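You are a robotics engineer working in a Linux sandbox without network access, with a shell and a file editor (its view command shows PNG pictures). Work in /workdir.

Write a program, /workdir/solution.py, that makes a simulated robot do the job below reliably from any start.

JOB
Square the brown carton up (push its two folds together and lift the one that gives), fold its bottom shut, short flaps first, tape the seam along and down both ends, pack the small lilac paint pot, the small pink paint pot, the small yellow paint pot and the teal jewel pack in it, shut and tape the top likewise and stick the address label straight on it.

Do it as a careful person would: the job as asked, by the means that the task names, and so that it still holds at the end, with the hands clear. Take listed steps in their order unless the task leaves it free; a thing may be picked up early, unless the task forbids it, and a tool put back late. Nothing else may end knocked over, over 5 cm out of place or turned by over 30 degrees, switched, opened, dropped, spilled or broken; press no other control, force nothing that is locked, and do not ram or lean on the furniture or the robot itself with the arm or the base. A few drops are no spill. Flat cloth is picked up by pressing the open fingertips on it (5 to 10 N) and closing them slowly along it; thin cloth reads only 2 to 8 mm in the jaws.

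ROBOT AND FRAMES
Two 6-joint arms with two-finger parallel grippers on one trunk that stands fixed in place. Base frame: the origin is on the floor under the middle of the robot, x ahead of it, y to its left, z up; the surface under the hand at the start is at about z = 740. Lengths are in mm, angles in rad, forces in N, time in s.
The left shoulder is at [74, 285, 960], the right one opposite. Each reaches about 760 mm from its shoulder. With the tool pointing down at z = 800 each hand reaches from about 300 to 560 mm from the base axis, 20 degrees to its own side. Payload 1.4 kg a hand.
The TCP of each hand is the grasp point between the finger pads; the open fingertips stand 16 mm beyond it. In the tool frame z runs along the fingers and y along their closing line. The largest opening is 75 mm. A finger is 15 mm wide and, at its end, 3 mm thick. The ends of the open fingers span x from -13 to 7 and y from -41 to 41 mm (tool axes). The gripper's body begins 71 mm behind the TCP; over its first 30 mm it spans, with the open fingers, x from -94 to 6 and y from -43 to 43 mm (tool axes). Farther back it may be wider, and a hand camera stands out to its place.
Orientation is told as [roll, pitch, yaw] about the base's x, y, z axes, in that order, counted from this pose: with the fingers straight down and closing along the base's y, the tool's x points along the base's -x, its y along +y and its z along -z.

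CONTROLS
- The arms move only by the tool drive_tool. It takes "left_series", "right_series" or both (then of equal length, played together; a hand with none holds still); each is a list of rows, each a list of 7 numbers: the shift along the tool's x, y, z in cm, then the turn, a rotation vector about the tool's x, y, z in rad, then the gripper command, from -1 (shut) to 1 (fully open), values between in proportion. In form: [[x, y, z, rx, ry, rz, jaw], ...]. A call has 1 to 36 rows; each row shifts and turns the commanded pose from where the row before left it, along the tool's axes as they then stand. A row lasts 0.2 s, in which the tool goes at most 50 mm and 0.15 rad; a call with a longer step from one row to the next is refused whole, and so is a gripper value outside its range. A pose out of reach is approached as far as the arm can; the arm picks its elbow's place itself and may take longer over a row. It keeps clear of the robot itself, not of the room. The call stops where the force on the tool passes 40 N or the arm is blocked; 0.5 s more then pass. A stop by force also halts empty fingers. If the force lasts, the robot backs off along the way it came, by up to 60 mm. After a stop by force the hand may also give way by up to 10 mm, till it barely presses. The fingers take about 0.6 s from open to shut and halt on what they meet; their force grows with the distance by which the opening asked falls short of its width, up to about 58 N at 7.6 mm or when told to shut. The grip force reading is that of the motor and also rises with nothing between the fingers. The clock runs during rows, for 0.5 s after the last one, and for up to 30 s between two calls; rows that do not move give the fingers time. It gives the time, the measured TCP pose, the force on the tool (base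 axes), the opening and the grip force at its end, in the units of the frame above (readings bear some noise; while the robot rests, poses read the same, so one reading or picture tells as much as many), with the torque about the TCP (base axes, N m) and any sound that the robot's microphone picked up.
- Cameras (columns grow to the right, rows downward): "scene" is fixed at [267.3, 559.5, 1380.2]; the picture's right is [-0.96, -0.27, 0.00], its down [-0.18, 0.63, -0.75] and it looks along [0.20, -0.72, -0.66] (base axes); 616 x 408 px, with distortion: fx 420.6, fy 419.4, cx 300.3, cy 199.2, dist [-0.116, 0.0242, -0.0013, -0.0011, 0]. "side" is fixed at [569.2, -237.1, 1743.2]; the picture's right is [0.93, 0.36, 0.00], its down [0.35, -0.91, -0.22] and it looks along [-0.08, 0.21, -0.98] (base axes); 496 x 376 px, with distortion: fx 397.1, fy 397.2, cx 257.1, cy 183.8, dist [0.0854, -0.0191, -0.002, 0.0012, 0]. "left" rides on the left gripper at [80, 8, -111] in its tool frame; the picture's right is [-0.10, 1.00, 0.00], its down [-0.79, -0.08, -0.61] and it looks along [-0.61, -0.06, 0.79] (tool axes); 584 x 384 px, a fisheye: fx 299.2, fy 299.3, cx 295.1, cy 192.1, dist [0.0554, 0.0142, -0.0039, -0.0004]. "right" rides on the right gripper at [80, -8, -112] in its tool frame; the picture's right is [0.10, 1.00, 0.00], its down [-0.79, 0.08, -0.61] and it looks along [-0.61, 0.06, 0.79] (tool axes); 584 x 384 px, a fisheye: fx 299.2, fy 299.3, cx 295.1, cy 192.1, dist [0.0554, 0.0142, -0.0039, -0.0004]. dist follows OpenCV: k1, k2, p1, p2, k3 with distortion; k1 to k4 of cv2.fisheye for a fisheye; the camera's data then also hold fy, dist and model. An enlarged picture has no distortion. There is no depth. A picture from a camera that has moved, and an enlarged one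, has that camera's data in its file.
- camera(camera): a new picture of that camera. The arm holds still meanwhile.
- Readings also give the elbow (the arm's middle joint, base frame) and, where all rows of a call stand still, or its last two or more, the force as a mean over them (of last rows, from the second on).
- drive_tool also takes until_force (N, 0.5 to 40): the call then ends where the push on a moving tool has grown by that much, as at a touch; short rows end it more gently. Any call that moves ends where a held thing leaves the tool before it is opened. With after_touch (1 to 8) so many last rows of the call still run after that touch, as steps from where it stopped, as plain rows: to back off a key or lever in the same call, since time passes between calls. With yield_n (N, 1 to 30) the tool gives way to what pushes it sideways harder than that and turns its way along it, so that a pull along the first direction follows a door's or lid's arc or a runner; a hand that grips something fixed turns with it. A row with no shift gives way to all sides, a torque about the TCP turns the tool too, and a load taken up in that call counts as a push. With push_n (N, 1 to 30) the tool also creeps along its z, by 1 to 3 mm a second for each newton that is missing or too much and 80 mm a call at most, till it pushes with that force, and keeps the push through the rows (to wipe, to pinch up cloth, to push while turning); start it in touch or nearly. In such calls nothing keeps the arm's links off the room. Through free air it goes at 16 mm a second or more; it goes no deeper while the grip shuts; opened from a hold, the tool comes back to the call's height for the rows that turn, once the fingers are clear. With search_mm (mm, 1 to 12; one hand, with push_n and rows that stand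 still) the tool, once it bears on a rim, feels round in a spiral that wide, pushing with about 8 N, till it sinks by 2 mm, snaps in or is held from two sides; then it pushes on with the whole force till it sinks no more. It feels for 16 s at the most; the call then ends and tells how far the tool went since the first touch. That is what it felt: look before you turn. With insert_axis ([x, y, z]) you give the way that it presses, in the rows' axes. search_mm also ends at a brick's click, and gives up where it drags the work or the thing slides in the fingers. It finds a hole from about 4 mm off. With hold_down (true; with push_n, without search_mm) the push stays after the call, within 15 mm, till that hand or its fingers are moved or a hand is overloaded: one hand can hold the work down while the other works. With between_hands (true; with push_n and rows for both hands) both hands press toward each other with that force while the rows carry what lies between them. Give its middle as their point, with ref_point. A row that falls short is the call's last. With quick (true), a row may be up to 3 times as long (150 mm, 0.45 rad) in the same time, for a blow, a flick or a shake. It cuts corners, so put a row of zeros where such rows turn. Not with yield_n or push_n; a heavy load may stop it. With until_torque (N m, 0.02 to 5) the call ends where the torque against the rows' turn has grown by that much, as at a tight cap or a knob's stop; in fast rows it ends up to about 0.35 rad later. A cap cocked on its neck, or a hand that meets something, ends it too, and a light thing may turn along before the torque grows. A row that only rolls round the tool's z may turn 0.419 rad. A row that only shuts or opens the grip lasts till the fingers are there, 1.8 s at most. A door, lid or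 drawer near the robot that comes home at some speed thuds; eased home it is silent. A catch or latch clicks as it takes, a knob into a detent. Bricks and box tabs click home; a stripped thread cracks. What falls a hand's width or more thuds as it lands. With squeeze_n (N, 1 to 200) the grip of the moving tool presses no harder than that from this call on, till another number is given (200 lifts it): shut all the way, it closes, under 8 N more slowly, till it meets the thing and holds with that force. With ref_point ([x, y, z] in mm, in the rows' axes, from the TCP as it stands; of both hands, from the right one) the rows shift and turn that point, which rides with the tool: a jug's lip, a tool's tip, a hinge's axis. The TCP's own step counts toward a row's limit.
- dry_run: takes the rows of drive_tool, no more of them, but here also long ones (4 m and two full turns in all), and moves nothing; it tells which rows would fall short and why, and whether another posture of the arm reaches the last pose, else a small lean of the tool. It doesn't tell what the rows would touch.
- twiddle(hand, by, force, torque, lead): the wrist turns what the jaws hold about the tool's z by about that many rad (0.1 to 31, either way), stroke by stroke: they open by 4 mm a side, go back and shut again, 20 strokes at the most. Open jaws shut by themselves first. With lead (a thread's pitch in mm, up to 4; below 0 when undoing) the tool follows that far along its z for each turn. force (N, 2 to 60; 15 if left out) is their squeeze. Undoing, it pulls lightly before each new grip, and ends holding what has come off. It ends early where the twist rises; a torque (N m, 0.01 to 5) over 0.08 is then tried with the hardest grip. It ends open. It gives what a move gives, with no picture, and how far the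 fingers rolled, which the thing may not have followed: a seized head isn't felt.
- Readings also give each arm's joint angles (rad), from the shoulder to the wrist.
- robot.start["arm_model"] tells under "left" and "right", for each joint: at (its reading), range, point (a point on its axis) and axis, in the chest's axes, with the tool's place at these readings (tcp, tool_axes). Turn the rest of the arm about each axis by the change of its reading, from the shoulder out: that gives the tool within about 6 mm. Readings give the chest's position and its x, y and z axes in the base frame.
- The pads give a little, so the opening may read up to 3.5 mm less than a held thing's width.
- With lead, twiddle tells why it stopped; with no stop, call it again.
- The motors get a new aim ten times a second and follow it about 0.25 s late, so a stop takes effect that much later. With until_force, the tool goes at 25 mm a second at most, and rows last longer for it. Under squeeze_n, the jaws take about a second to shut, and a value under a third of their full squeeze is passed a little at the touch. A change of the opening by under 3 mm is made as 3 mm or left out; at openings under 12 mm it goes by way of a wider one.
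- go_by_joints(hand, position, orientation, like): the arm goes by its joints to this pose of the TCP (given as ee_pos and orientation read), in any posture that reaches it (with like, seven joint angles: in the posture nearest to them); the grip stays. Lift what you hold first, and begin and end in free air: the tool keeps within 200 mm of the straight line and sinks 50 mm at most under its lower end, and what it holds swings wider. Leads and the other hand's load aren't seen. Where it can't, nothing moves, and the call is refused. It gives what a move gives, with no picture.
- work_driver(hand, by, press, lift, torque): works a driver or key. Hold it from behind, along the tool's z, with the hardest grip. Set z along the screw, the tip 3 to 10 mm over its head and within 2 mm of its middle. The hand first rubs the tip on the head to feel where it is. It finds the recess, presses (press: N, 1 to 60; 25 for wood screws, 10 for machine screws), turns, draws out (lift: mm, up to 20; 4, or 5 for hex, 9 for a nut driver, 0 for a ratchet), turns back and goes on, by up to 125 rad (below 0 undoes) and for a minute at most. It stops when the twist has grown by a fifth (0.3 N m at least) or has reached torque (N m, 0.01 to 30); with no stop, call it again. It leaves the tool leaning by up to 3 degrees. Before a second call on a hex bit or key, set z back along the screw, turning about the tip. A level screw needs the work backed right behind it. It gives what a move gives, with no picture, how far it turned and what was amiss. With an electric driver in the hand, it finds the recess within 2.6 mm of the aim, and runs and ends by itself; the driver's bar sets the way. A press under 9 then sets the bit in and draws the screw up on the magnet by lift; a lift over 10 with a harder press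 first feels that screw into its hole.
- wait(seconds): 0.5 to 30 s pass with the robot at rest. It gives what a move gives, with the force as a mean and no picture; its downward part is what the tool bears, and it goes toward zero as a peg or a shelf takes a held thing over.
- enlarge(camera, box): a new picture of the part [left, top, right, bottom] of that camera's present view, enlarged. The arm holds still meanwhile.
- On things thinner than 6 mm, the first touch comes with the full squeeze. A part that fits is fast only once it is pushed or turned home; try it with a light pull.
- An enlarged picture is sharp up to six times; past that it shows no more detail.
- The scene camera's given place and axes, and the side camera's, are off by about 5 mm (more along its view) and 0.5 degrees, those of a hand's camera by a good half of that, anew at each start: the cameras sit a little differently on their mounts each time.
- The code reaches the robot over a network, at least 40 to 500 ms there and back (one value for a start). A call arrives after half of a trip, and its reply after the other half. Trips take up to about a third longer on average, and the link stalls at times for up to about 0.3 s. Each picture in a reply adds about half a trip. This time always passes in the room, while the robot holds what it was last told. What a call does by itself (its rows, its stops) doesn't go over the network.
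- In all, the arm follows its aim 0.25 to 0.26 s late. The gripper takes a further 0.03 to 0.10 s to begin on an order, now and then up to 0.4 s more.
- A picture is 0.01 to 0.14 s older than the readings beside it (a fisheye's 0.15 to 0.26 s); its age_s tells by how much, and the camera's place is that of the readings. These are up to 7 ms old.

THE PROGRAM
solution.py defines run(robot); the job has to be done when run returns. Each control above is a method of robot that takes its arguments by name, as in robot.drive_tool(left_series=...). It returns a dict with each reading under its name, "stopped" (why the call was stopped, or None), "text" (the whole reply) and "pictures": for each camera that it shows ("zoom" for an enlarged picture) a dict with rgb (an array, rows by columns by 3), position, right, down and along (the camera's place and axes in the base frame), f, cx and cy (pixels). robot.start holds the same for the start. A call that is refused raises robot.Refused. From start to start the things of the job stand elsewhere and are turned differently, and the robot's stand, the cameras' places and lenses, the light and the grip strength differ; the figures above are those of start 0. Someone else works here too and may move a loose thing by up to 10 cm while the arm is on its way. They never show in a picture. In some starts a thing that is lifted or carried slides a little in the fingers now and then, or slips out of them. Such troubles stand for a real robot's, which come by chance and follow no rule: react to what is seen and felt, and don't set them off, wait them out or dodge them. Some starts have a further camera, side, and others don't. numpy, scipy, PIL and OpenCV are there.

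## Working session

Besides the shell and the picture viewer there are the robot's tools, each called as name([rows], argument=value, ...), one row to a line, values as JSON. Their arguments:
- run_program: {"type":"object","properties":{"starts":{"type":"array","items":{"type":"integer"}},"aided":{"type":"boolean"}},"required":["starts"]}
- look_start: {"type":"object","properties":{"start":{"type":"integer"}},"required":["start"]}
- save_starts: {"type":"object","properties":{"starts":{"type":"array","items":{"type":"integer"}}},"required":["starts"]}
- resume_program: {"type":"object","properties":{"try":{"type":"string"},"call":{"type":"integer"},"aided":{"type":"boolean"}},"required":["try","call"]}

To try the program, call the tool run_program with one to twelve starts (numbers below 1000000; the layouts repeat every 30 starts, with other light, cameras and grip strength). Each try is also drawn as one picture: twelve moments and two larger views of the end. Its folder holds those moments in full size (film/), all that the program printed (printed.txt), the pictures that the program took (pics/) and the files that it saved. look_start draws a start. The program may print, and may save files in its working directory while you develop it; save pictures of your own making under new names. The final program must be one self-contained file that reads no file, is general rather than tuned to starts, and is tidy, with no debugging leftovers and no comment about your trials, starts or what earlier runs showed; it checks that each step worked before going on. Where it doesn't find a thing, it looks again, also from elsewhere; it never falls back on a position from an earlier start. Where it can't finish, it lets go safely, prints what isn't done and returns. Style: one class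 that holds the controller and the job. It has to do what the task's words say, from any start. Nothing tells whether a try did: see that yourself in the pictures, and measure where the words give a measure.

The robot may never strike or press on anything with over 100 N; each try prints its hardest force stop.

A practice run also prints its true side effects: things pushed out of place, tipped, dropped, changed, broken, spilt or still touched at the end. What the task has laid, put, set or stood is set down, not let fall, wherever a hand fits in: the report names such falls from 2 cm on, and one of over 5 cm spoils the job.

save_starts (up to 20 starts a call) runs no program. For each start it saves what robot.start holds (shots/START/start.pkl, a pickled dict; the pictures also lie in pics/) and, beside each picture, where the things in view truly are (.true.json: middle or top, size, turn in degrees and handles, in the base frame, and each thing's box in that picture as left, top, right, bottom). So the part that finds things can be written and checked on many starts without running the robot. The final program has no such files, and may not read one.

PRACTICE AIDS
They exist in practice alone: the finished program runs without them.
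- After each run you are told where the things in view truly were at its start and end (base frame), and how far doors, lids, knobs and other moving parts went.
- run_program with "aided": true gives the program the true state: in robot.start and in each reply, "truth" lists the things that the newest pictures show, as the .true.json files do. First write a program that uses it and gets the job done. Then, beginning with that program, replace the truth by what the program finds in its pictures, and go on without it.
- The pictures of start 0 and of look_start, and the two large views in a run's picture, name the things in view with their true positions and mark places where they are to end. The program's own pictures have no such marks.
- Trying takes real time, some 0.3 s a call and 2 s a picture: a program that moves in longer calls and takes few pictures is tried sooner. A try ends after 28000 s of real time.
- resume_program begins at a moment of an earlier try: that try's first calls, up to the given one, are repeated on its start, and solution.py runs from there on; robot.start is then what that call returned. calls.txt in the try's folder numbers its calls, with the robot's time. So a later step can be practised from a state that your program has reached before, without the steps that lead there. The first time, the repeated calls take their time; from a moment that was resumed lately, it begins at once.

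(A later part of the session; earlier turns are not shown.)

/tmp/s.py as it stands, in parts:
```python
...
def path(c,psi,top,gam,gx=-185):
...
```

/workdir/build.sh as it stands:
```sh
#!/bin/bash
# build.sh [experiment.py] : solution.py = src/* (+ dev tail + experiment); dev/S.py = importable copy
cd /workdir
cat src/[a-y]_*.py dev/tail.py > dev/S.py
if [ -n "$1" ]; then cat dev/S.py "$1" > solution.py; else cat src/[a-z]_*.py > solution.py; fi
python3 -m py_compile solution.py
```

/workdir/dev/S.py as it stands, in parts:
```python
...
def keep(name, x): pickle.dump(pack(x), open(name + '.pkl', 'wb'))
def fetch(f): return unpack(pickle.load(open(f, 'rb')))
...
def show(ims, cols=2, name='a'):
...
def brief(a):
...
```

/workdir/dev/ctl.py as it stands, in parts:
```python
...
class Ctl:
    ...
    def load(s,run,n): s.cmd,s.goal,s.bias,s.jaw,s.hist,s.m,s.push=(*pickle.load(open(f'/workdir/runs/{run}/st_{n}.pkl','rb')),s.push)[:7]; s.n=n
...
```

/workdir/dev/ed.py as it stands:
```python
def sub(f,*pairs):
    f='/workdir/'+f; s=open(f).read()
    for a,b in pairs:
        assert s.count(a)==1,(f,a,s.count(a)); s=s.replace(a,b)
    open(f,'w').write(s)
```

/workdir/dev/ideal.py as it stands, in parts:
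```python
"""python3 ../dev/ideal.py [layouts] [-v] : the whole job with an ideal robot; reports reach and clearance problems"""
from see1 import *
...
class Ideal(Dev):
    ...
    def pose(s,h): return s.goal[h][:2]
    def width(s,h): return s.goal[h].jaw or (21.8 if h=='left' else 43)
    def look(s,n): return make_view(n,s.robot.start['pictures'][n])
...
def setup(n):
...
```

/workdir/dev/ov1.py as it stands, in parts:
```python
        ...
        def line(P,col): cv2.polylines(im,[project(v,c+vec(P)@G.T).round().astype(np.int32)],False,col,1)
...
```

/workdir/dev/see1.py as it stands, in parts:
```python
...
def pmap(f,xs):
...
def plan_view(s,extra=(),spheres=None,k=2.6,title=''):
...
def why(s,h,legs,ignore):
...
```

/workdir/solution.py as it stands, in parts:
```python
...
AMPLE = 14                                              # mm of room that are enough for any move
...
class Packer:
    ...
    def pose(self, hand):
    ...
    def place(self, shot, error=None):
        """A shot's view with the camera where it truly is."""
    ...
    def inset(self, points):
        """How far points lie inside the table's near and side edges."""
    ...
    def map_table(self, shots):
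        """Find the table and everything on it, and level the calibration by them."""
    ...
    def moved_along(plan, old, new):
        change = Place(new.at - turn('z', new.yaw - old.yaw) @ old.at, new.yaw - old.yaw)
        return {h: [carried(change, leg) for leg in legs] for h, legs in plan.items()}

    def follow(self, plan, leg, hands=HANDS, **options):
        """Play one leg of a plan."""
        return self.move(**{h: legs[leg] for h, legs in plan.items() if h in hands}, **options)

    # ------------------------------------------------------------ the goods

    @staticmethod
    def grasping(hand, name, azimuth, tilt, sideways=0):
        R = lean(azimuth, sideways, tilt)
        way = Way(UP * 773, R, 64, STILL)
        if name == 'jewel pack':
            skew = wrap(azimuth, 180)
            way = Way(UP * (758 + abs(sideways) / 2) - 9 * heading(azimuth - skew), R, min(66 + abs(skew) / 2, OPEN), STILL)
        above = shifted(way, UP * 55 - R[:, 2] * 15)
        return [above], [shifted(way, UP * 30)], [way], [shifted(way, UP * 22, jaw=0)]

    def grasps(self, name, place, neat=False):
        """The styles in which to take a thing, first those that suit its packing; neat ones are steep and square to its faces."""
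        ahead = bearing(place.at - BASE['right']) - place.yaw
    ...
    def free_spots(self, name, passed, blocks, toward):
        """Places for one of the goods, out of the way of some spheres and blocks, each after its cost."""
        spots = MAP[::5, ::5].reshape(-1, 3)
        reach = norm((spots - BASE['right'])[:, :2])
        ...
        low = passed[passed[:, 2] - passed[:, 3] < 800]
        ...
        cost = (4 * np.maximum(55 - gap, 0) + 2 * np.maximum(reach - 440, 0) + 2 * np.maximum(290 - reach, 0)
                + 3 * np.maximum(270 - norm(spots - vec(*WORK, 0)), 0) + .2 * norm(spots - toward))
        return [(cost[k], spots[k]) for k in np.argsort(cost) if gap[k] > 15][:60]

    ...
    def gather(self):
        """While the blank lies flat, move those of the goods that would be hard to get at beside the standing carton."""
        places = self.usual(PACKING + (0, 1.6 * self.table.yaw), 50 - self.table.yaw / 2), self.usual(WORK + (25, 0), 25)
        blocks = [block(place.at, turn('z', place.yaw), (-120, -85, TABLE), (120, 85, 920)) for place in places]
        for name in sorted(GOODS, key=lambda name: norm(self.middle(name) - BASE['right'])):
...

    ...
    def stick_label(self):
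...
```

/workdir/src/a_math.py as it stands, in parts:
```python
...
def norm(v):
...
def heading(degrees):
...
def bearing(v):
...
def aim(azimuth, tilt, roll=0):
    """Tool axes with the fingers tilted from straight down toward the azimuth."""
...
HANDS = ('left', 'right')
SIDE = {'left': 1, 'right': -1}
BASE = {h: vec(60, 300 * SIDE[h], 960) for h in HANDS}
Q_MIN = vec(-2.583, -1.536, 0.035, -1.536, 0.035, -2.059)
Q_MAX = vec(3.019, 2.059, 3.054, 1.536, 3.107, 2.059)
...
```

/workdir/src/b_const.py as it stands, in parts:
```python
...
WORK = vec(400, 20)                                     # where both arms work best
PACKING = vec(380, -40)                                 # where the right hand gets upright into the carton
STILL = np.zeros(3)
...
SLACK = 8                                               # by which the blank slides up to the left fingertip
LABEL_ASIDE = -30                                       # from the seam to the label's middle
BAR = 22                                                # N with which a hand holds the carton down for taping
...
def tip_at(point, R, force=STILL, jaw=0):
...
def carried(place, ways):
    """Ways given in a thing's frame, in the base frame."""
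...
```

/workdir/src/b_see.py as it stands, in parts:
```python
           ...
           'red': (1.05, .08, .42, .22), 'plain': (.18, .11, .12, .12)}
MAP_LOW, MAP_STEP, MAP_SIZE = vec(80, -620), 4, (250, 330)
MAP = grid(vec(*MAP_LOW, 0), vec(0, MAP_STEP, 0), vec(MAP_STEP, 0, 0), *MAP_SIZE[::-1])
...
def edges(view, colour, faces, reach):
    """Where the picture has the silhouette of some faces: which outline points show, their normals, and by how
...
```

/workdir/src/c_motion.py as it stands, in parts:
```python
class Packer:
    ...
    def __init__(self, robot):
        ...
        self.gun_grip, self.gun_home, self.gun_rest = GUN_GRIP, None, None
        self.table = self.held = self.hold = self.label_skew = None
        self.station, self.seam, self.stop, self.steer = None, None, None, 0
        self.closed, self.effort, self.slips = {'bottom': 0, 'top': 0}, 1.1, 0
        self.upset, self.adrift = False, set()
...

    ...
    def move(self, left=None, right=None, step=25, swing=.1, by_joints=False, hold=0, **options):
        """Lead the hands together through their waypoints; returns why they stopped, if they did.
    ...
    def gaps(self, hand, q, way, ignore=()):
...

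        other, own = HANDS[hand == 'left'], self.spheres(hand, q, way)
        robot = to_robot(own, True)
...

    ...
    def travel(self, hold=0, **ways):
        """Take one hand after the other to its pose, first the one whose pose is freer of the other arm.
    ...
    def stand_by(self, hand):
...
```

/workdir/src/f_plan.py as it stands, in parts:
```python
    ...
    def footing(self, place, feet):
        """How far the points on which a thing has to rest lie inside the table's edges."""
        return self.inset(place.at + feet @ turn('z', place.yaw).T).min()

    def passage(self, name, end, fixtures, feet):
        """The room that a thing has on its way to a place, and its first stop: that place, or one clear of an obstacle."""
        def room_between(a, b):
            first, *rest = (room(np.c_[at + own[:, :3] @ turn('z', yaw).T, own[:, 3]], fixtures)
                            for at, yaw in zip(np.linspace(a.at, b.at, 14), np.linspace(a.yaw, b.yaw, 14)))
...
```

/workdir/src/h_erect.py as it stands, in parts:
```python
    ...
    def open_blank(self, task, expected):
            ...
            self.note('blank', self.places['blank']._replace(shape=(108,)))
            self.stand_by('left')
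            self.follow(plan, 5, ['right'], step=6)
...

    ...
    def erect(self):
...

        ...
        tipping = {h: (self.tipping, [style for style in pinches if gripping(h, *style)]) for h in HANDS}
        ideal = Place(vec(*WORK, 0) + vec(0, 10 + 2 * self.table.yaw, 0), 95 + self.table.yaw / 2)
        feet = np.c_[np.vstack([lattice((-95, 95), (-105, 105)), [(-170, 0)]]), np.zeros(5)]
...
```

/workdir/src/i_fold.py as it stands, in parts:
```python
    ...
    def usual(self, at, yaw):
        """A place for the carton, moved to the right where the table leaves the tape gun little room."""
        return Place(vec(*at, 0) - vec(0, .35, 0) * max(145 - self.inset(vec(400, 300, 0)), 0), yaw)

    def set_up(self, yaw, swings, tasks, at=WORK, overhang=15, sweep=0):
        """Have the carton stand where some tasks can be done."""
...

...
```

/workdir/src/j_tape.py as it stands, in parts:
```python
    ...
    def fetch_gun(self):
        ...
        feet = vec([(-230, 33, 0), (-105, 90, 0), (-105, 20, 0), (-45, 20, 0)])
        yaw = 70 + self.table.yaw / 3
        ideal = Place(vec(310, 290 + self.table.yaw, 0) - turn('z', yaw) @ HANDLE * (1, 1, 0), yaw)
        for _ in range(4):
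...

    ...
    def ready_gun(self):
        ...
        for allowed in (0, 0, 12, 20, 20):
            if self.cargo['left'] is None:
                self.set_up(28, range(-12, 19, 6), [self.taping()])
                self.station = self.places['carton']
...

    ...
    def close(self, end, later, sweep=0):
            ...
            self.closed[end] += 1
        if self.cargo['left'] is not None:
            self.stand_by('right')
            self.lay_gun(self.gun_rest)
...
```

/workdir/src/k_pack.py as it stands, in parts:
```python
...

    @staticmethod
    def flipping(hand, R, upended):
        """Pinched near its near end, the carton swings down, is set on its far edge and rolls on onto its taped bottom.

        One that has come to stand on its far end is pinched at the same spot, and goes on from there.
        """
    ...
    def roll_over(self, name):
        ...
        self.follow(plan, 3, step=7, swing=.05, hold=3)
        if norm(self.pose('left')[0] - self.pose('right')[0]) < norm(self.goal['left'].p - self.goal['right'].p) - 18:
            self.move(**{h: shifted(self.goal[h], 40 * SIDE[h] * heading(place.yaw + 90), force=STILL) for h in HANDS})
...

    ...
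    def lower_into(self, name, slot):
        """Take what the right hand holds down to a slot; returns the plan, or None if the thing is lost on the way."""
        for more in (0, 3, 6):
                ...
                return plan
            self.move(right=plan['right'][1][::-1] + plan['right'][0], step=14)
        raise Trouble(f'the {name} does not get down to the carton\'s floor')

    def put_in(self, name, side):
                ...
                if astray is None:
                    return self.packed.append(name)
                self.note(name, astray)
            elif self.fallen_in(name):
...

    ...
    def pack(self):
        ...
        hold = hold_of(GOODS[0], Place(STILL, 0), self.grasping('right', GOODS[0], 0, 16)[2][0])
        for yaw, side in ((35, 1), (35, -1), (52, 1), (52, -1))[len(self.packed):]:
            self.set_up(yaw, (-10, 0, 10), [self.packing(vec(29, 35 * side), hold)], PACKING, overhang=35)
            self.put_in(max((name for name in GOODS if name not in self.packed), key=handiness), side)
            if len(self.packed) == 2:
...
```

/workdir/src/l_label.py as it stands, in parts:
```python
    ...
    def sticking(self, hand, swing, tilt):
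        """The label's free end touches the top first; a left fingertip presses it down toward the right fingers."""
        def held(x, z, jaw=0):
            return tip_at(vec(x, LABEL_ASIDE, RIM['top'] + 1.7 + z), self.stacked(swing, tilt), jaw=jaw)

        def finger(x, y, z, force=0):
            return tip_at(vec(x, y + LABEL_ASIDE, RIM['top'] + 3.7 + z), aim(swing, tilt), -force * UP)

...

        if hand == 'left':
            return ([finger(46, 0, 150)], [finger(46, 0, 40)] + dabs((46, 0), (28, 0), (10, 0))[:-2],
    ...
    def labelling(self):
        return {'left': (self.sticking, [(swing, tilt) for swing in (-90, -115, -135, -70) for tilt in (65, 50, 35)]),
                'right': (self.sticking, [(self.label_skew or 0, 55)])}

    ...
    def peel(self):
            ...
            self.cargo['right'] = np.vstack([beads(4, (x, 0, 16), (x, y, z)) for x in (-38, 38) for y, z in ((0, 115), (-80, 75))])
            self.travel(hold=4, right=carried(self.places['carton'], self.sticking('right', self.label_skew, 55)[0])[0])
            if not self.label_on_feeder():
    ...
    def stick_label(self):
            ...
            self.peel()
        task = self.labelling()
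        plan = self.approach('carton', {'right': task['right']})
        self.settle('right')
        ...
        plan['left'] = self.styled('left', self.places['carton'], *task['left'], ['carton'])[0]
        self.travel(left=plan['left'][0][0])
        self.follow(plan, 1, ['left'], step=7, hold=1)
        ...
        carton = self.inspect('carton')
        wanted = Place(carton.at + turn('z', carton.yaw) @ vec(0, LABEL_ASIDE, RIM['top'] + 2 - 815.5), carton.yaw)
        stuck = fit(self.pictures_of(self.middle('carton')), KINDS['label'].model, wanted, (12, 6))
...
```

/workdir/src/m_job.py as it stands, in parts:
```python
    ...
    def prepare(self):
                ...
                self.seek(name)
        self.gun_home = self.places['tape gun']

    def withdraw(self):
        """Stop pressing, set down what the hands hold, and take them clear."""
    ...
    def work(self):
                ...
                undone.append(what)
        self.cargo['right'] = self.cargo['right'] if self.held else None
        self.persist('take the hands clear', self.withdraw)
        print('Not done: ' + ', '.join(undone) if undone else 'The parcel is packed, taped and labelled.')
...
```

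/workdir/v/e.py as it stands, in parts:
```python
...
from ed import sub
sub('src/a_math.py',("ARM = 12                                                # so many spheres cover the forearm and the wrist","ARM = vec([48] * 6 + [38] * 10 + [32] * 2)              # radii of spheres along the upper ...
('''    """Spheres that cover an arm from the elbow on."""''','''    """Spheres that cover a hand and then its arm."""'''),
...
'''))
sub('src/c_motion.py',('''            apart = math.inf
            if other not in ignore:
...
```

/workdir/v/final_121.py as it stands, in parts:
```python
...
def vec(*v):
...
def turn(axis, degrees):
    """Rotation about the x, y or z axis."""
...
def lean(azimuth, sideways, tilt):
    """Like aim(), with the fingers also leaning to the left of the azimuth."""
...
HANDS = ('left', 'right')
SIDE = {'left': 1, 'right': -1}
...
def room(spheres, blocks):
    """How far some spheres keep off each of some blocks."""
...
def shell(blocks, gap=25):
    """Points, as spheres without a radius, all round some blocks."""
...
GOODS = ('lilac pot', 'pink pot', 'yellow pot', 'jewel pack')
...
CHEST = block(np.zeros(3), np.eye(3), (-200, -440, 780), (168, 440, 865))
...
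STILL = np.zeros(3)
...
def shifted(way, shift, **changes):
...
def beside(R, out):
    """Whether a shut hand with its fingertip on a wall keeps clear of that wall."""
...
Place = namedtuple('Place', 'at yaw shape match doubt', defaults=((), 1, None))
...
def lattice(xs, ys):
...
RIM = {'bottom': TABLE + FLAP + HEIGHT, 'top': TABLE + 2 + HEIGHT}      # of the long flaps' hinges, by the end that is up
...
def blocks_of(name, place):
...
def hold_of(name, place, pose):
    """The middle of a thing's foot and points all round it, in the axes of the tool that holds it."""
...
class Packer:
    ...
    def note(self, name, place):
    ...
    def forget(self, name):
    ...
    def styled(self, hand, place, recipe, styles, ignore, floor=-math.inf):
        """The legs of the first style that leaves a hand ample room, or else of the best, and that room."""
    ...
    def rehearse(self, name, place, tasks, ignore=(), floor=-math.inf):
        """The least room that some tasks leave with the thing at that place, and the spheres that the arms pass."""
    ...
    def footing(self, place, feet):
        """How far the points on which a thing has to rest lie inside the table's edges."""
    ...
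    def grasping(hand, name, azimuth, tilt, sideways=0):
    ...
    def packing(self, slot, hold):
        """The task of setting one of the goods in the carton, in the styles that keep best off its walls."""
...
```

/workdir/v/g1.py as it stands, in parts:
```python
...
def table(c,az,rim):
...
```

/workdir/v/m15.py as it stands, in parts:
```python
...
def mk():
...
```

```bash
cd /workdir; cp -r src v/src_121; cd v; cat > m15b.py <<'EOF'
from m15 import *
def erect_tasks(s):
    def gripping(hand, azimuth, tilt):
        R, out = lean(azimuth, -42 * SIDE[hand], tilt), vec(SIDE[hand], 0, 0)
        return out @ R[:, 0] < -.17 and beside(R, out)
    def crept(hand, *style):
        return [[shifted(way, vec(12 * (hand == 'left'), 0, 0)) for way in leg] for leg in s.squaring(hand, *style)]
    stops = [(-90 + d, tilt) for tilt in (5, 20, 30) for d in (0, -20, 20)]
    pinches = [(-90 + d, tilt) for tilt in (20, 30, 10, 0, 40, -10) for d in (0, -6, 6, -12, 12, -19, 19)]
    breaking = {'left': (s.breaking, stops), 'right': (s.breaking, [(-90, tilt) for tilt in (12, 22, 32, 42)])}
    squaring = {'left': (crept, stops), 'right': (crept, [(-90, tilt) for tilt in (15, 25, 35, 45, 5)])}
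    tipping = {h: (s.tipping, [style for style in pinches if gripping(h, *style)]) for h in HANDS}
    return breaking,squaring,tipping
def scan(yaw):
    s=mk(); T=erect_tasks(s); feet = np.c_[np.vstack([lattice((-95, 95), (-105, 105)), [(-170, 0)]]), np.zeros(5)]
    fixtures=[CHEST]+[b for o,bs in s.things.items() if o!='blank' for b in bs]; o=''
    for ins in (70,90,110,130):
        best=(-999,)
        for u in range(220,520,30):
            at=s.table.at+turn('z',s.table.yaw)@vec(ins,u,0); p=Place(at,yaw,(2,)); f=room(shell(blocks_of('blank',p)),fixtures).min()+5
            if f<best[0]: continue
            vs=[s.styled(h,p,*t[h],('blank','table',*HANDS),-130)[1] for t in T for h in HANDS]
            if min(vs+[f])>best[0]: best=min(vs+[f]),at,s.footing(p,feet),vs,f
        if len(best)>1: o+=f'\n y{yaw} in{ins} {best[0]:.0f} ({best[1][0]:.0f},{best[1][1]:.0f}) foot{best[2]:.0f} fix{min(best[4],14):.0f} '+' '.join(f'{min(v,14):.0f}' for v in best[3])
    return o
def pscan(side):
    s=mk(); s.forget('blank'); s.note('tape gun',Place(vec(330,640,0),70)); shape=(RIM['top'],90,0,0,0,0); s.note('carton',Place(vec(450,120,0),30,shape))
    hold = hold_of(GOODS[0], Place(STILL, 0), s.grasping('right', GOODS[0], 0, 16)[2][0]); task={'left':s.packing(vec(29,35*side),hold)['right']}
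    fixtures=[CHEST]+[b for o,bs in s.things.items() if o!='carton' for b in bs]; feet=np.c_[lattice((-79,79),(-44,44)),np.zeros(4)]; out=[]
    for x in range(375,500,25):
        for y in range(100,300,25):
            for yaw in range(-60,25,10):
                p=Place(vec(x,y,0),yaw,shape); v=min(14,room(shell(blocks_of('carton',p)),fixtures).min()+5,s.footing(p,feet))
                if v>0: v=min(v,s.rehearse('carton',p,[task],GOODS,0)[0])
                if v>7: out.append(f'({x},{y},{yaw}){v:.0f}')
    return f'side {side}: '+' '.join(out)
if __name__=='__main__':
    print(''.join(pmap(scan,[103,111,119,127,135,143])))
    for r in pmap(pscan,[1,-1]): print(r)
EOF
export OMP_NUM_THREADS=1; time python3 m15b.py
```

```text
 y103 in70 20 (381,196) foot-69 fix14 14 14 14 14 14 14
 y103 in90 20 (416,189) foot-49 fix14 14 14 14 14 14 14
 y103 in110 23 (430,203) foot-29 fix14 14 14 14 14 14 14
 y103 in130 21 (444,217) foot-9 fix14 14 14 14 14 14 14
 y111 in70 17 (402,175) foot-64 fix14 14 14 14 14 14 14
 y111 in90 20 (416,189) foot-44 fix14 14 14 14 14 14 14
 y111 in110 21 (430,203) foot-24 fix14 14 14 14 14 14 14
 y111 in130 20 (444,217) foot-4 fix14 14 14 14 14 14 14
 y119 in70 10 (402,175) foot-57 fix14 14 14 14 14 10 14
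 y119 in90 15 (416,189) foot-37 fix14 14 14 14 14 14 14
 y119 in110 17 (430,203) foot-17 fix14 14 14 14 14 14 14
 y119 in130 18 (444,217) foot3 fix14 14 14 14 14 14 14
 y127 in70 -4 (402,175) foot-47 fix14 14 14 9 -1 -4 14
 y127 in90 -1 (416,189) foot-27 fix14 14 14 14 -1 8 14
 y127 in110 3 (409,224) foot-7 fix14 14 14 13 14 3 14
 y127 in130 4 (423,238) foot13 fix14 14 14 14 14 14 4
 y135 in70 -18 (402,175) foot-35 fix14 9 14 -13 -18 -12 -6
 y135 in90 -35 (374,231) foot-15 fix14 -15 14 -35 14 -20 6
 y135 in110 -26 (324,309) foot5 fix14 -26 14 -22 14 -24 5
 y135 in130 -115 (339,323) foot25 fix14 -20 3 -16 13 -10 -115
 y143 in70 -53 (296,281) foot-48 fix14 -33 14 -53 14 -51 0
 y143 in90 -119 (310,295) foot-28 fix14 -33 14 -46 14 -50 -119
 y143 in110 -130 (515,118) foot-8 fix-56 14 -130 14 -130 14 -130
 y143 in130 -130 (529,132) foot12 fix-56 14 -130 14 -130 14 -130
side 1: (375,200,-50)14 (375,200,-40)14 (375,225,-60)14 (375,225,-50)14 (375,225,-40)14 (375,225,-30)14 (375,225,-20)13 (375,250,-60)14 (375,250,-50)14 (375,250,-40)14 (375,250,-30)14 (375,250,-20)14 (375,250,-10)14 (375,250,0)14 (375,250,10)14 (375,250,20)14 (375,275,-60)14 (375,275,-50)14 (375,275,-40)14 (375,275,-30)14 (375,275,-20)14 (375,275,-10)14 (375,275,0)14 (375,275,10)14 (375,275,20)14 (400,175,-50)14 (400,175,-40)14 (400,200,-60)14 (400,200,-50)14 (400,200,-40)14 (400,200,-30)14 (400,200,-20)13 (400,225,-60)14 (400,225,-50)14 (400,225,-40)14 (400,225,-30)14 (400,225,-20)14 (400,225,-10)14 (400,225,0)14 (400,225,10)14 (400,225,20)14 (400,250,-60)14 (400,250,-50)14 (400,250,-40)14 (400,250,-30)14 (400,250,-20)14 (400,250,-10)14 (400,250,0)14 (400,250,10)14 (400,250,20)14 (400,275,-60)14 (400,275,-50)14 (400,275,-40)14 (400,275,-30)14 (400,275,-20)14 (400,275,-10)14 (400,275,0)14 (400,275,10)14 (400,275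,20)14 (425,150,-50)14 (425,150,-40)14 (425,175,-60)14 (425,175,-50)14 (425,175,-40)14 (425,175,-30)14 (425,175,-20)13 (425,200,-60)14 (425,200,-50)14 (425,200,-40)14 (425,200,-30)14 (425,200,-20)14 (425,200,-10)14 (425,200,0)14 (425,200,10)14 (425,200,20)14 (425,225,-60)14 (425,225,-50)14 (425,225,-40)14 (425,225,-30)14 (425,225,-20)14 (425,225,-10)14 (425,225,0)14 (425,225,10)14 (425,225,20)14 (425,250,-60)14 (425,250,-50)14 (425,250,-40)14 (425,250,-30)14 (425,250,-20)14 (425,250,-10)14 (425,250,0)14 (425,250,10)14 (425,250,20)14 (425,275,-60)14 (425,275,-50)14 (425,275,-40)14 (425,275,-30)14 (425,275,-20)14 (425,275,-10)14 (425,275,0)14 (425,275,10)14 (425,275,20)14 (450,125,-50)14 (450,125,-40)14 (450,150,-60)14 (450,150,-50)14 (450,150,-40)14 (450,150,-30)14 (450,150,-20)13 (450,175,-60)14 (450,175,-50)14 (450,175,-40)14 (450,175,-30)14 (450,175,-20)14 (450,175,-10)14 (450,175,0)14 (450,175,10)14 (450,175,20)14 (450,200,-60)14 (450,200,-50)14 (450,200,-40)14 (450,200,-30)14 (450,200,-20)14 (450,200,-10)14 (450,200,0)14 (450,200,10)14 (450,200,20)14 (450,225,-60)14 (450,225,-50)14 (450,225,-40)14 (450,225,-30)14 (450,225,-20)14 (450,225,-10)13 (450,225,0)14 (450,225,10)14 (450,225,20)14 (450,250,-60)14 (450,250,-50)14 (450,250,-40)14 (450,250,-30)13 (450,250,-20)7 (450,250,-10)14 (450,250,0)14 (450,250,10)14 (450,250,20)14 (450,275,-60)14 (450,275,-50)14 (450,275,-40)12 (450,275,-20)14 (450,275,-10)14 (450,275,0)14 (450,275,10)14 (450,275,20)14 (475,100,-50)14 (475,100,-40)14 (475,125,-60)14 (475,125,-50)14 (475,125,-40)14 (475,125,-30)14 (475,125,-20)14 (475,150,-60)14 (475,150,-50)14 (475,150,-40)14 (475,150,-30)14 (475,150,-20)14 (475,150,-10)14 (475,150,0)14 (475,150,10)10 (475,175,-60)14 (475,175,-50)14 (475,175,-40)14 (475,175,-30)14 (475,175,-20)14 (475,175,-10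)14 (475,175,0)14 (475,175,10)13 (475,200,-60)14 (475,200,-50)14 (475,200,-40)14 (475,200,-30)14 (475,200,-20)14 (475,200,-10)10 (475,200,10)8 (475,200,20)14 (475,225,-60)14 (475,225,-50)14 (475,225,-40)14 (475,225,-30)14 (475,225,20)7 (475,250,-60)14 (475,250,-50)14 (475,250,-40)14 (475,275,-60)14 (475,275,-50)7
side -1: (375,200,-50)14 (375,200,-40)14 (375,225,-60)14 (375,225,-50)14 (375,225,-40)14 (375,225,-30)14 (375,225,-20)13 (375,250,-60)14 (375,250,-50)14 (375,250,-40)14 (375,250,-30)14 (375,250,-20)14 (375,250,-10)14 (375,250,0)14 (375,250,10)14 (375,250,20)14 (375,275,-60)14 (375,275,-50)14 (375,275,-40)14 (375,275,-30)14 (375,275,-20)14 (375,275,-10)14 (375,275,0)14 (375,275,10)14 (375,275,20)14 (400,175,-50)14 (400,175,-40)14 (400,200,-60)14 (400,200,-50)14 (400,200,-40)14 (400,200,-30)14 (400,200,-20)13 (400,225,-60)14 (400,225,-50)14 (400,225,-40)14 (400,225,-30)14 (400,225,-20)14 (400,225,-10)14 (400,225,0)14 (400,225,10)14 (400,225,20)14 (400,250,-60)14 (400,250,-50)14 (400,250,-40)14 (400,250,-30)14 (400,250,-20)14 (400,250,-10)14 (400,250,0)14 (400,250,10)14 (400,250,20)14 (400,275,-60)11 (400,275,-50)14 (400,275,-40)14 (400,275,-30)14 (400,275,-20)14 (400,275,-10)14 (400,275,0)14 (400,275,10)14 (400,275,20)14 (425,150,-50)14 (425,150,-40)14 (425,175,-60)14 (425,175,-50)14 (425,175,-40)14 (425,175,-30)14 (425,175,-20)13 (425,200,-60)14 (425,200,-50)14 (425,200,-40)14 (425,200,-30)14 (425,200,-20)14 (425,200,-10)14 (425,200,0)14 (425,200,10)14 (425,200,20)14 (425,225,-60)12 (425,225,-50)14 (425,225,-40)14 (425,225,-30)14 (425,225,-20)14 (425,225,-10)14 (425,225,0)14 (425,225,10)14 (425,225,20)14 (425,250,-60)9 (425,250,-50)14 (425,250,-40)14 (425,250,-30)14 (425,250,-20)14 (425,250,-10)14 (425,250,0)14 (425,250,10)14 (425,250,20)14 (425,275,-50)14 (425,275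,-40)14 (425,275,-30)14 (425,275,-20)14 (425,275,-10)14 (425,275,0)14 (425,275,10)14 (425,275,20)14 (450,125,-50)14 (450,125,-40)14 (450,150,-60)9 (450,150,-50)14 (450,150,-40)14 (450,150,-30)14 (450,150,-20)13 (450,175,-60)8 (450,175,-50)14 (450,175,-40)14 (450,175,-30)14 (450,175,-20)14 (450,175,-10)14 (450,175,0)14 (450,175,10)14 (450,175,20)14 (450,200,-50)14 (450,200,-40)14 (450,200,-30)14 (450,200,-20)14 (450,200,-10)14 (450,200,0)14 (450,200,10)14 (450,200,20)14 (450,225,-50)14 (450,225,-40)14 (450,225,-30)14 (450,225,-20)14 (450,225,-10)13 (450,225,0)14 (450,225,10)14 (450,225,20)14 (450,250,-50)13 (450,250,-40)14 (450,250,-30)13 (450,250,-20)7 (450,250,-10)14 (450,250,0)14 (450,250,10)14 (450,250,20)14 (450,275,-50)10 (450,275,-40)12 (450,275,-20)14 (450,275,-10)14 (450,275,0)14 (450,275,10)14 (450,275,20)14 (475,125,-40)14 (475,125,-30)14 (475,125,-20)14 (475,150,-50)9 (475,150,-40)14 (475,150,-30)14 (475,150,-20)14 (475,150,-10)14 (475,150,0)14 (475,150,10)14 (475,150,20)14 (475,175,-50)10 (475,175,-40)14 (475,175,-30)14 (475,175,-20)14 (475,175,-10)14 (475,175,0)14 (475,175,10)13 (475,175,20)14 (475,200,-50)9 (475,200,-40)14 (475,200,-30)14 (475,200,-20)14 (475,200,-10)10 (475,200,10)8 (475,200,20)14 (475,225,-40)14 (475,225,-30)14 (475,225,20)7 (475,250,-40)14
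real	0m12.903s
user	0m24.863s
sys	0m0.101s
```

```bash
cd /workdir/v; sed -n 60,75p ../dev/see1.py; cat > m15c.py <<'EOF'
from m15 import *
s=mk(); s.forget('blank'); s.note('tape gun',Place(vec(330,640,0),70))
feet=np.c_[lattice((-99,99),(-64,64)),np.zeros(4)]
for end in ('bottom','top'):
  shape=(RIM[end],90,0,0,0,0)
  for x,y,yaw in ((500,120,90),(470,150,100),(470,150,110),(440,180,110),(440,180,120),(410,210,120),(410,210,135)):
    p=s.note('carton',Place(vec(x,y,0),yaw,shape)); o=f'{end[0]} {x},{y},{yaw} f{s.footing(p,feet):.0f}'
    for h in HANDS:
        vs=[s.styled(h,p,s.tucking,[(sw*SIDE[h],lv) for lv in (96,91)],('carton','table',*HANDS),-300) for sw in (-12,0,12,24,36)]
        o+=f' {h[0]}: '+' '.join(f'{min(v[1],14):.0f}' for v in vs)
        b=max(vs,key=lambda v:v[1])
        if b[1]<10: o+=' '+str(why(s,h,b[0],('carton','table',*HANDS)))[:90]
    print(o)
EOF
python3 m15c.py
```

```text
            q,m=s.solve(h,way); g=s.gaps(h,q,way,ignore); j=int(np.argmin(np.minimum(q-Q_MIN,Q_MAX-q)))
            w+=[(g.min(),f'{names[g.argmin()][:4]}@{k}'),(100*m,f'j{j}@{k}' if abs(min((q-Q_MIN).min(),(Q_MAX-q).min())-m)<1e-6 else f'reach@{k}')]
        o.append('%.0f:%s'%min(w))
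    return ' '.join(o)
b 500,120,90 f-14 l: -250 -251 -228 2 14 r: -300 -130 -129 -128 -127 27:j3@0 24:j3@0 25:j3@0 -27:reach@6 -9:reach@0
b 470,150,100 f-8 l: -224 -206 -207 7 14 r: -283 -139 -138 -137 -136 29:j3@0 26:j3@0 27:j3@0 -36:reach@6 -19:reach@0
b 470,150,110 f2 l: -207 -204 2 14 14 r: -257 -300 -152 -151 -150 2:room@0 29:room@0 32:j3@0 -50:reach@6 -37:reach@0
b 440,180,110 f1 l: -206 -207 -202 9 14 r: -261 -300 -150 -149 -148 33:j3@0 30:j3@0 31:j3@0 -48:reach@6 -33:reach@0
b 440,180,120 f14 l: -200 -205 3 14 4 r: -254 -265 -165 -164 -163 9:room@0 35:j3@0 36:j3@0 -63:reach@6 -53:reach@0
b 410,210,120 f14 l: -190 -195 -205 7 -100 7:j4@0 12:j2@0 11:j2@0 60:ches@0 60:ches@5 r: -255 -285 -165 -164 -163 37:j3@0 35:j3@0 36:j3@0 -63:reach@6 -51:reach@0
b 410,210,135 f36 l: -194 -205 -102 -111 -114 1:j2@0 -2:j2@0 -2:j2@0 59:j2@0 60:ches@5 r: -300 -279 -269 -188 -187 13:room@0 30:j4@0 5:reach@2 -87:reach@6 -81:reach@0
t 500,120,90 f-14 l: -237 -237 -210 2 9 17:j3@0 10:j3@0 9:j3@0 60:ches@0 60:ches@5 r: -296 -112 -111 -110 -109 -3:j3@0 -4:j3@0 -3:j3@0 -9:reach@6 11:reach@0
t 470,150,100 f-8 l: -207 -206 -229 -102 -110 4:j3@0 -1:j3@0 -2:j3@0 60:ches@0 60:ches@5 r: -271 -121 -120 -119 -118 3:j3@0 1:j3@0 2:j3@0 -18:reach@6 0:reach@0
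t 470,150,110 f2 l: -201 -204 -110 -115 -125 -10:j3@0 -7:j3@0 -7:j3@0 60:ches@0 60:ches@5 r: -245 -300 -135 -134 -133 2:room@0 9:j3@0 10:j3@0 -33:reach@6 -18:reach@0
t 440,180,110 f1 l: -190 -192 -203 -120 -132 -11:j3@0 -20:j3@0 -20:j3@0 60:ches@0 60:ches@5 r: -249 -297 -132 -131 -130 9:j3@0 7:j3@0 8:j3@0 -30:reach@6 -14:reach@0
t 440,180,120 f14 l: -182 -242 -126 -139 -157 -22:j3@0 -26:j3@0 -26:j3@0 60:ches@0 60:ches@5 r: -248 -253 -148 -147 -146 9:room@0 15:j3@0 16:j3@0 -46:reach@6 -34:reach@0
t 410,210,120 f14 l: -191 -180 -205 -144 -166 -30:j3@0 -43:j3@0 -44:j3@0 54:j2@0 57:j2@4 r: -244 -274 -148 -147 -146 16:j3@0 14:j3@0 15:j3@0 -46:reach@6 -32:reach@0
t 410,210,135 f36 l: -179 -205 -173 -227 -300 -55:j3@0 -73:j3@0 -71:j3@0 38:j2@0 40:j2@4 r: -300 -279 -258 -171 -170 13:room@0 23:j3@0 24:j3@0 -70:reach@6 -64:reach@0
```

```bash
cd /workdir
python3 - <<'EOF'
import sys,re; sys.path.insert(0,'dev')
from ed import sub
g=open('src/g_goods.py').read()
g=g.replace("self.move(right=","self.lead(").replace("self.stand_by('left')","self.stand_by(OTHER[self.porter])").replace("'right'","self.porter")
g=g.replace("the right hand","the porter")
g=g.replace('''    # ------------------------------------------------------------ the goods

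''','''    # ------------------------------------------------------------ the goods
    # One hand, the porter, handles the goods and the label.

    def lead(self, ways, **options):
        return self.move(**{self.porter: ways}, **options)

''')
open('src/g_goods.py','w').write(g)
k=open('src/k_pack.py').read()
k=k.replace("self.move(right=","self.lead(").replace("'right'","self.porter").replace("the right hand","the porter")
open('src/k_pack.py','w').write(k)
sub('src/a_math.py',("SIDE = {'left': 1, 'right': -1}\n","SIDE = {'left': 1, 'right': -1}\nOTHER = {'left': 'right', 'right': 'left'}\n"))
sub('src/c_motion.py',("other, own = HANDS[hand == 'left'], self.spheres","other, own = OTHER[hand], self.spheres"),
 ("        self.table = self.held = self.hold = self.label_skew = None\n","        self.table = self.held = self.hold = self.label_skew = None\n        self.porter, self.inward = 'right', STILL\n"))
sub('src/b_const.py',("PACKING = vec(380, -40)                                 # where the right hand gets upright into the carton","PACKING = {'left': vec(440, 200), 'right': vec(380, -40)}      # where a hand gets upright into the carton"),
 ("LABEL_ASIDE = -30                                       # from the seam to the label's middle","LABEL_ASIDE = 30                                        # from the seam to the label's middle"))
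sub('src/k_pack.py',('''        for yaw, side in ((35, 1), (35, -1), (52, 1), (52, -1))[len(self.packed):]:
            self.set_up(yaw, (-10, 0, 10), [self.packing(vec(29, 35 * side), hold)], PACKING, overhang=35)
''','''        spot = PACKING[self.porter]
        for swing, side in ((-4, 1), (-4, -1), (13, 1), (13, -1))[len(self.packed):]:
            yaw = round(bearing(spot - BASE[self.porter][:2])) + swing
            self.set_up(yaw, (-10, 0, 10), [self.packing(vec(29, 35 * side), hold)], spot, overhang=35)
'''))
sub('src/j_tape.py',("            if self.cargo['left'] is None:\n","            if self.load['left'] is None:\n"),("        if self.cargo['left'] is not None:\n","        if self.load['left']:\n"),
 ("        yaw = 70 + self.table.yaw / 3\n        ideal = Place(vec(310, 290 + self.table.yaw, 0) - turn","        yaw = 70 + self.table.yaw / 3 + self.inward[1] / 5\n        ideal = Place(vec(310, 290 + self.table.yaw, 0) + self.inward - turn"))
sub('src/m_job.py',("        if self.cargo['left'] is not None:\n","        if self.load['left']:\n"),
 ("        self.cargo['right'] = self.cargo['right'] if self.held else None\n","        if not self.held and not self.load[self.porter]:\n            self.cargo[self.porter] = None\n"),
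 ("        self.gun_home = self.places['tape gun']\n","        self.gun_home = self.places['tape gun']\n        self.settle_in()\n"),
 ("    def withdraw(self):",'''    def settle_in(self):
        """Where the table is set far to the left, the work moves in from its edge and the left hand packs."""
        self.inward = max(100 - self.inset(vec(*WORK, 0)), 0) * heading(self.table.yaw + 30)
        self.porter = 'right' if self.inset(vec(*PACKING['right'], 0)) > 0 else 'left'

    def withdraw(self):'''))
sub('src/i_fold.py',('''    def set_up(self, yaw, swings, tasks, at=WORK, overhang=15, sweep=0):''','''    def set_up(self, yaw, swings, tasks, at=None, overhang=15, sweep=0):'''),
 ('''        """A place for the carton, moved to the right where the table leaves the tape gun little room."""
        return Place(vec(*at, 0) - ''','''        """A place for the carton, by default where both arms work, moved to the right where the tape gun has little room."""
        at = WORK + self.inward[:2] if at is None else at
        return Place(vec(*at, 0) - '''))
sub('src/h_erect.py',("ideal = Place(vec(*WORK, 0) + vec(0, 10 + 2 * self.table.yaw, 0), 95","ideal = Place(vec(*WORK, 0) + self.inward + vec(0, 10 + 2 * self.table.yaw, 0), 95"))
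sub('src/g_goods.py',("        places = self.usual(PACKING + (0, 1.6 * self.table.yaw), 50 - self.table.yaw / 2), self.usual(WORK + (25, 0), 25)\n",
 "        packing = self.usual(PACKING['right'] + (0, 1.6 * self.table.yaw), 50 - self.table.yaw / 2)\n        places = packing if self.porter == 'right' else self.usual(PACKING['left'], -10), self.usual(WORK + self.inward[:2] + (25, 0), 25)\n"),
 ("norm(spots - vec(*WORK, 0)), 0)","norm(spots - vec(*WORK, 0) - self.inward), 0)"))
l=open('src/l_label.py').read()
l=l.replace('''    @staticmethod
    def stacked(swing, tilt):
        """Tool axes with one finger over the other, swung to the left about their closing line."""
        return aim(0, tilt, -90) @ turn('y', -swing)
''','''    def stacked(self, swing, tilt):
        """The porter's tool axes with one finger over the other, swung to the left about their closing line."""
        return aim(0, tilt, 90 * SIDE[self.porter]) @ turn('y', swing * SIDE[self.porter])
''').replace("a left fingertip presses it down toward the right fingers","the other hand's fingertip presses it down toward the porter")
l=l.replace("        def held(x, z, jaw=0):\n            return tip_at(vec(x, LABEL_ASIDE,","        aside = LABEL_ASIDE * SIDE[self.porter]\n\n        def held(x, z, jaw=0):\n            return tip_at(vec(x, aside,").replace("y + LABEL_ASIDE,","y + aside,")
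l=l.replace("if hand == 'left':","if hand != self.porter:").replace("vec(0, LABEL_ASIDE, RIM","vec(0, LABEL_ASIDE * SIDE[self.porter], RIM")
l=l.replace('''        return {'left': (self.sticking, [(swing, tilt) for swing in (-90, -115, -135, -70) for tilt in (65, 50, 35)]),
                'right': (self.sticking''','''        swings = vec(90, 115, 135, 70, 50) * SIDE[self.porter]
        return {OTHER[self.porter]: (self.sticking, [(swing, tilt) for swing in swings for tilt in (65, 50, 35)]),
                'right': (self.sticking''')
l=l.replace("self.travel(hold=4, right=carried(self.places['carton'], self.sticking('right', self.label_skew, 55)[0])[0])","self.travel(hold=4, **{'right': carried(self.places['carton'], self.sticking('right', self.label_skew, 55)[0])[0]})")
l=l.replace("        task = self.labelling()\n","        task, helper = self.labelling(), OTHER['right']\n").replace("self.travel(left=plan['left'][0][0])","self.travel(**{helper: plan['left'][0][0]})").replace("'left'","helper").replace("'right'","self.porter")
open('src/l_label.py','w').write(l)
sub('dev/ideal.py',("(21.8 if h=='left' else 43)","(43 if sys._getframe(1).f_code.co_name in('take','holds') else 21.8)"),("    return s\ndef job","    s.settle_in()\n    return s\ndef job"))
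EOF
grep -n "'left'\|'right'" src/g_goods.py src/k_pack.py src/l_label.py src/m_job.py src/d_calib.py | cut -c1-170; ./build.sh; cp v/final_121.py solution.py; cd v; export OMP_NUM_THREADS=1; timeout 550 python3 ../dev/ideal.py 15 24 | cut -c1-1500
```

```text
src/g_goods.py:199:        packing = self.usual(PACKING['right'] + (0, 1.6 * self.table.yaw), 50 - self.table.yaw / 2)
src/g_goods.py:200:        places = packing if self.porter == 'right' else self.usual(PACKING['left'], -10), self.usual(WORK + self.inward[:2] + (25, 0), 25)
src/k_pack.py:31:        if norm(self.pose('left')[0] - self.pose(self.porter)[0]) < norm(self.goal['left'].p - self.goal[self.porter].p) - 18:
src/m_job.py:20:        self.porter = 'right' if self.inset(vec(*PACKING['right'], 0)) > 0 else 'left'
src/m_job.py:25:        if self.load['left']:
src/m_job.py:26:            self.stand_by('right')
== 15: sim 335 cpu 13: erect(437 255 109°)14 via(330 412 109°) cpu5; reloc yellow(490 130>380 640); reloc lilac(525 216>520 540); reloc jewel(616 121>600 460); erect(437 255 109°)14;  !stand_by r:room-32; reloc pink(725 104>440 460);  !stand_by l:blank-12; FAILED close_bottom Trouble('there is no room on the table to work on the carton') [('set_up', 1907), ('position', 1677), ('choose_station', 35), ('choose_station', 1420)]
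== 24: sim 1137 cpu 22: erect(425 6 103°)14; horts(400 20 90°)14; longs(400 20 28°)14; 0.8; h_gun(408 465 70°)14; pack(380 -15 35°)14; pack(380 -15 52°)14; 0.4; 0.3; 0.8; horts(500 20 85°)14; longs(400 20 28°)14; 0.8
```

```bash
cd /workdir; python3 - <<'EOF'
import sys,re; sys.path.insert(0,'dev')
from ed import sub
sub('src/k_pack.py',("self.pose(self.porter)[0]) < norm(self.goal['left'].p - self.goal[self.porter].p)","self.pose('right')[0]) < norm(self.goal['left'].p - self.goal['right'].p)"))
sub('src/b_see.py',("vec(80, -620), 4, (250, 330)","vec(80, -620), 4, (250, 400)"))
sub('src/f_plan.py',('''        """How far the points on which a thing has to rest lie inside the table's edges."""
        return self.inset(place.at + feet @ turn('z', place.yaw).T).min()
''','''        """How far the points on which a thing has to rest lie inside the table's edges.

        Where the work has had to move in from the edge, an overhang counts less as long as the middle is well borne.
        """
        lack = AMPLE - self.inset(place.at + feet @ turn('z', place.yaw).T).min()
        return AMPLE - lack / (1 + norm(self.inward) / 40 * (self.inset(place.at + feet.mean(0) @ turn('z', place.yaw).T) > 55))
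'''))
EOF
./build.sh; cp v/final_121.py solution.py; cd v; grep -l "map{" ../dev/*.py *.py | head; cat > remap.py <<'EOF'
import sys; sys.path.insert(0,'../dev')
from see1 import *
def f(n):
    s,shots=load(n); s.porter,s.inward='right',STILL; s.places={}; s.things={}; old=fetch(f'map{n}.pkl'); s.map_table(shots)
    if n==15: keep('map15',{**old,**{k:getattr(s,k) for k in ('table','places','things','error')}})
    d=max(norm(s.places[k].at-p.at) for k,p in old['places'].items() if k in s.places)
    return f"{n} table {s.table.at[:2].round()} {s.table.yaw} {s.table.shape[0]:.0f} was {old['table'].at[:2].round()} {old['table'].yaw} {old['table'].shape[0]:.0f} maxdiff {d:.1f} new {set(s.places)^set(old['places'])} room {len(s.things['room'])}/{len(old['things']['room'])} card {brief(s.places['card']) if 'card' in s.places else None}"
if __name__=='__main__':
    for r in pmap(f,[int(a) for a in sys.argv[1:]]): print(r)
EOF
export OMP_NUM_THREADS=1; cp map15.pkl map15_old.pkl; time python3 remap.py 15 12 4 24 2 7
```

```text
../dev/remap.py
../dev/see1.py
15 table [ 591. -116.] 44.75 926 was [ 591. -116.] 44.75 772 maxdiff 1.9 new {'card'} room 2/1 card (651 604 52°)
12 table [ 660. -395.] 45.0 935 was [ 656. -395.] 44.75 937 maxdiff 1.4 new set() room 2/2 card (748 248 56°)
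4 table [ 667. -391.] 46.25 928 was [ 662. -393.] 45.0 940 maxdiff 4.8 new set() room 2/2 card (776 257 60°)
24 table [ 246. -496.] 0.5 938 was [ 247. -495.] 0.5 941 maxdiff 3.7 new set() room 2/2 card (689 27 -16°)
2 table [ 152. -599.] 0.5 937 was [ 158. -597.] 0.75 934 maxdiff 6.3 new set() room 2/2 card (615 -170 14°)
7 table [ 239. -547.] 0.5 941 was [ 240. -540.] 0.25 938 maxdiff 6.3 new set() room 2/2 card (726 41 2°)
real	0m29.929s
user	0m57.556s
sys	0m0.248s
```

```bash
cd /workdir/v; export OMP_NUM_THREADS=1; mkdir -p old && cat src_121/[a-y]_*.py ../dev/tail.py > old/S.py; sed "s#sys.path.insert(0,'../dev')#sys.path[:0]=['old','../dev']#" remap.py > remap_old.py; python3 remap_old.py 4 7 | cut -c1-90; timeout 500 python3 ../dev/ideal.py 15 | cut -c1-1800
```

```text
4 table [ 662. -393.] 45.0 937 was [ 662. -393.] 45.0 940 maxdiff 1.8 new set() room 2/2 c
7 table [ 239. -547.] 0.5 941 was [ 240. -540.] 0.25 938 maxdiff 6.3 new set() room 2/2 ca
== 15: sim 1386 cpu 52: erect(437 255 109°)14 via(330 411 109°) cpu14; reloc yellow(490 129>80 600); reloc lilac(525 215>380 640); reloc jewel(616 121>540 540); erect(437 255 109°)14;  !stand_by r:room-32; reloc pink(725 104>440 460);  !stand_by l:blank-12; horts(437 130 95°)0; horts(437 130 95°)0 stay; longs(437 155 34°)5; 0.8; longs(437 155 34°)5 stay; y_gun(437 155 34°)5 stay; h_gun(304 715 112°)14;  !stand_by r:room-32;  !watch r:room-30; pack(440 200 -19°)14;  !stand_by r:room-32; pack(440 200 -2°)14; 0.2;  !bring r:room-23; 0.5; 0.2; 1.0;  !stand_by r:room-32; horts(487 105 90°)4; 0.4; 0.2; 0.8; horts(487 105 90°)4 stay; longs(412 205 40°)9; 0.7;  !stand_by r:room-32;  !watch r:room-22;  !stand_by r:room-32;  !stick_label[1] r:cmdarm-0;  !stick_label[2] l:cmdarm-5;  !stick_label[2] r:cmdarm-12;  !stand_by r:room-32
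```

```bash
cd /workdir; sed -i 's/4, (250, 400)/4, (250, 360)/' src/b_see.py; ./build.sh; cp v/final_121.py solution.py; cd v; export OMP_NUM_THREADS=1; cp map15_old.pkl map15.pkl; python3 remap.py 15 4 | cut -c1-170; cat > t15.py <<'EOF'
import sys; sys.path.insert(0,'../dev')
from ideal import *
s=setup(15); ims=[]
for st in ('erect','close_bottom','flip','pack','close_top'):
    getattr(s,st)(); 
    if st in('erect','close_bottom','close_top'): ims.append(plan_view(s,title=st,k=3.2))
keep('s15_label',{k:v for k,v in s.__dict__.items() if k not in('robot','reply','close_bottom','close_top')})
print('; '.join(k for k,_ in itertools.groupby(s.out) if 'room' not in k)); s.out=[]
s.stick_label(); print(s.out,s.label_skew,brief(s.places['carton'])); show(ims,3)
EOF
python3 t15.py
```

```text
15 table [ 591. -116.] 44.75 838 was [ 591. -116.] 44.75 772 maxdiff 1.9 new {'card'} room 2/1 card (651 604 52°)
4 table [ 667. -391.] 46.25 928 was [ 662. -393.] 45.0 940 maxdiff 4.8 new set() room 2/2 card (776 257 60°)
erect(437 255 109°)14 via(330 411 109°) cpu14; reloc yellow(490 129>380 640); reloc lilac(525 215>520 540); reloc jewel(616 121>600 460); erect(437 255 109°)14; reloc pink(725 104>440 460);  !stand_by l:blank-12; horts(437 130 95°)0; horts(437 130 95°)0 stay; longs(437 155 34°)5; 0.8; longs(437 155 34°)5 stay; y_gun(437 155 34°)5 stay; h_gun(304 715 112°)14; pack(440 200 -19°)14; pack(440 200 -2°)14; 0.2; 0.5; 0.2; 1.0; horts(487 105 90°)4; 0.4; 0.2; 0.8; horts(487 105 90°)4 stay; longs(412 205 40°)9; 0.7
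[' !stand_by r:room-32', ' !stick_label[1] r:cmdarm-0', ' !stick_label[2] l:cmdarm-5', ' !stick_label[2] r:cmdarm-12'] -21.999999999999996 (412 205 40°)
```

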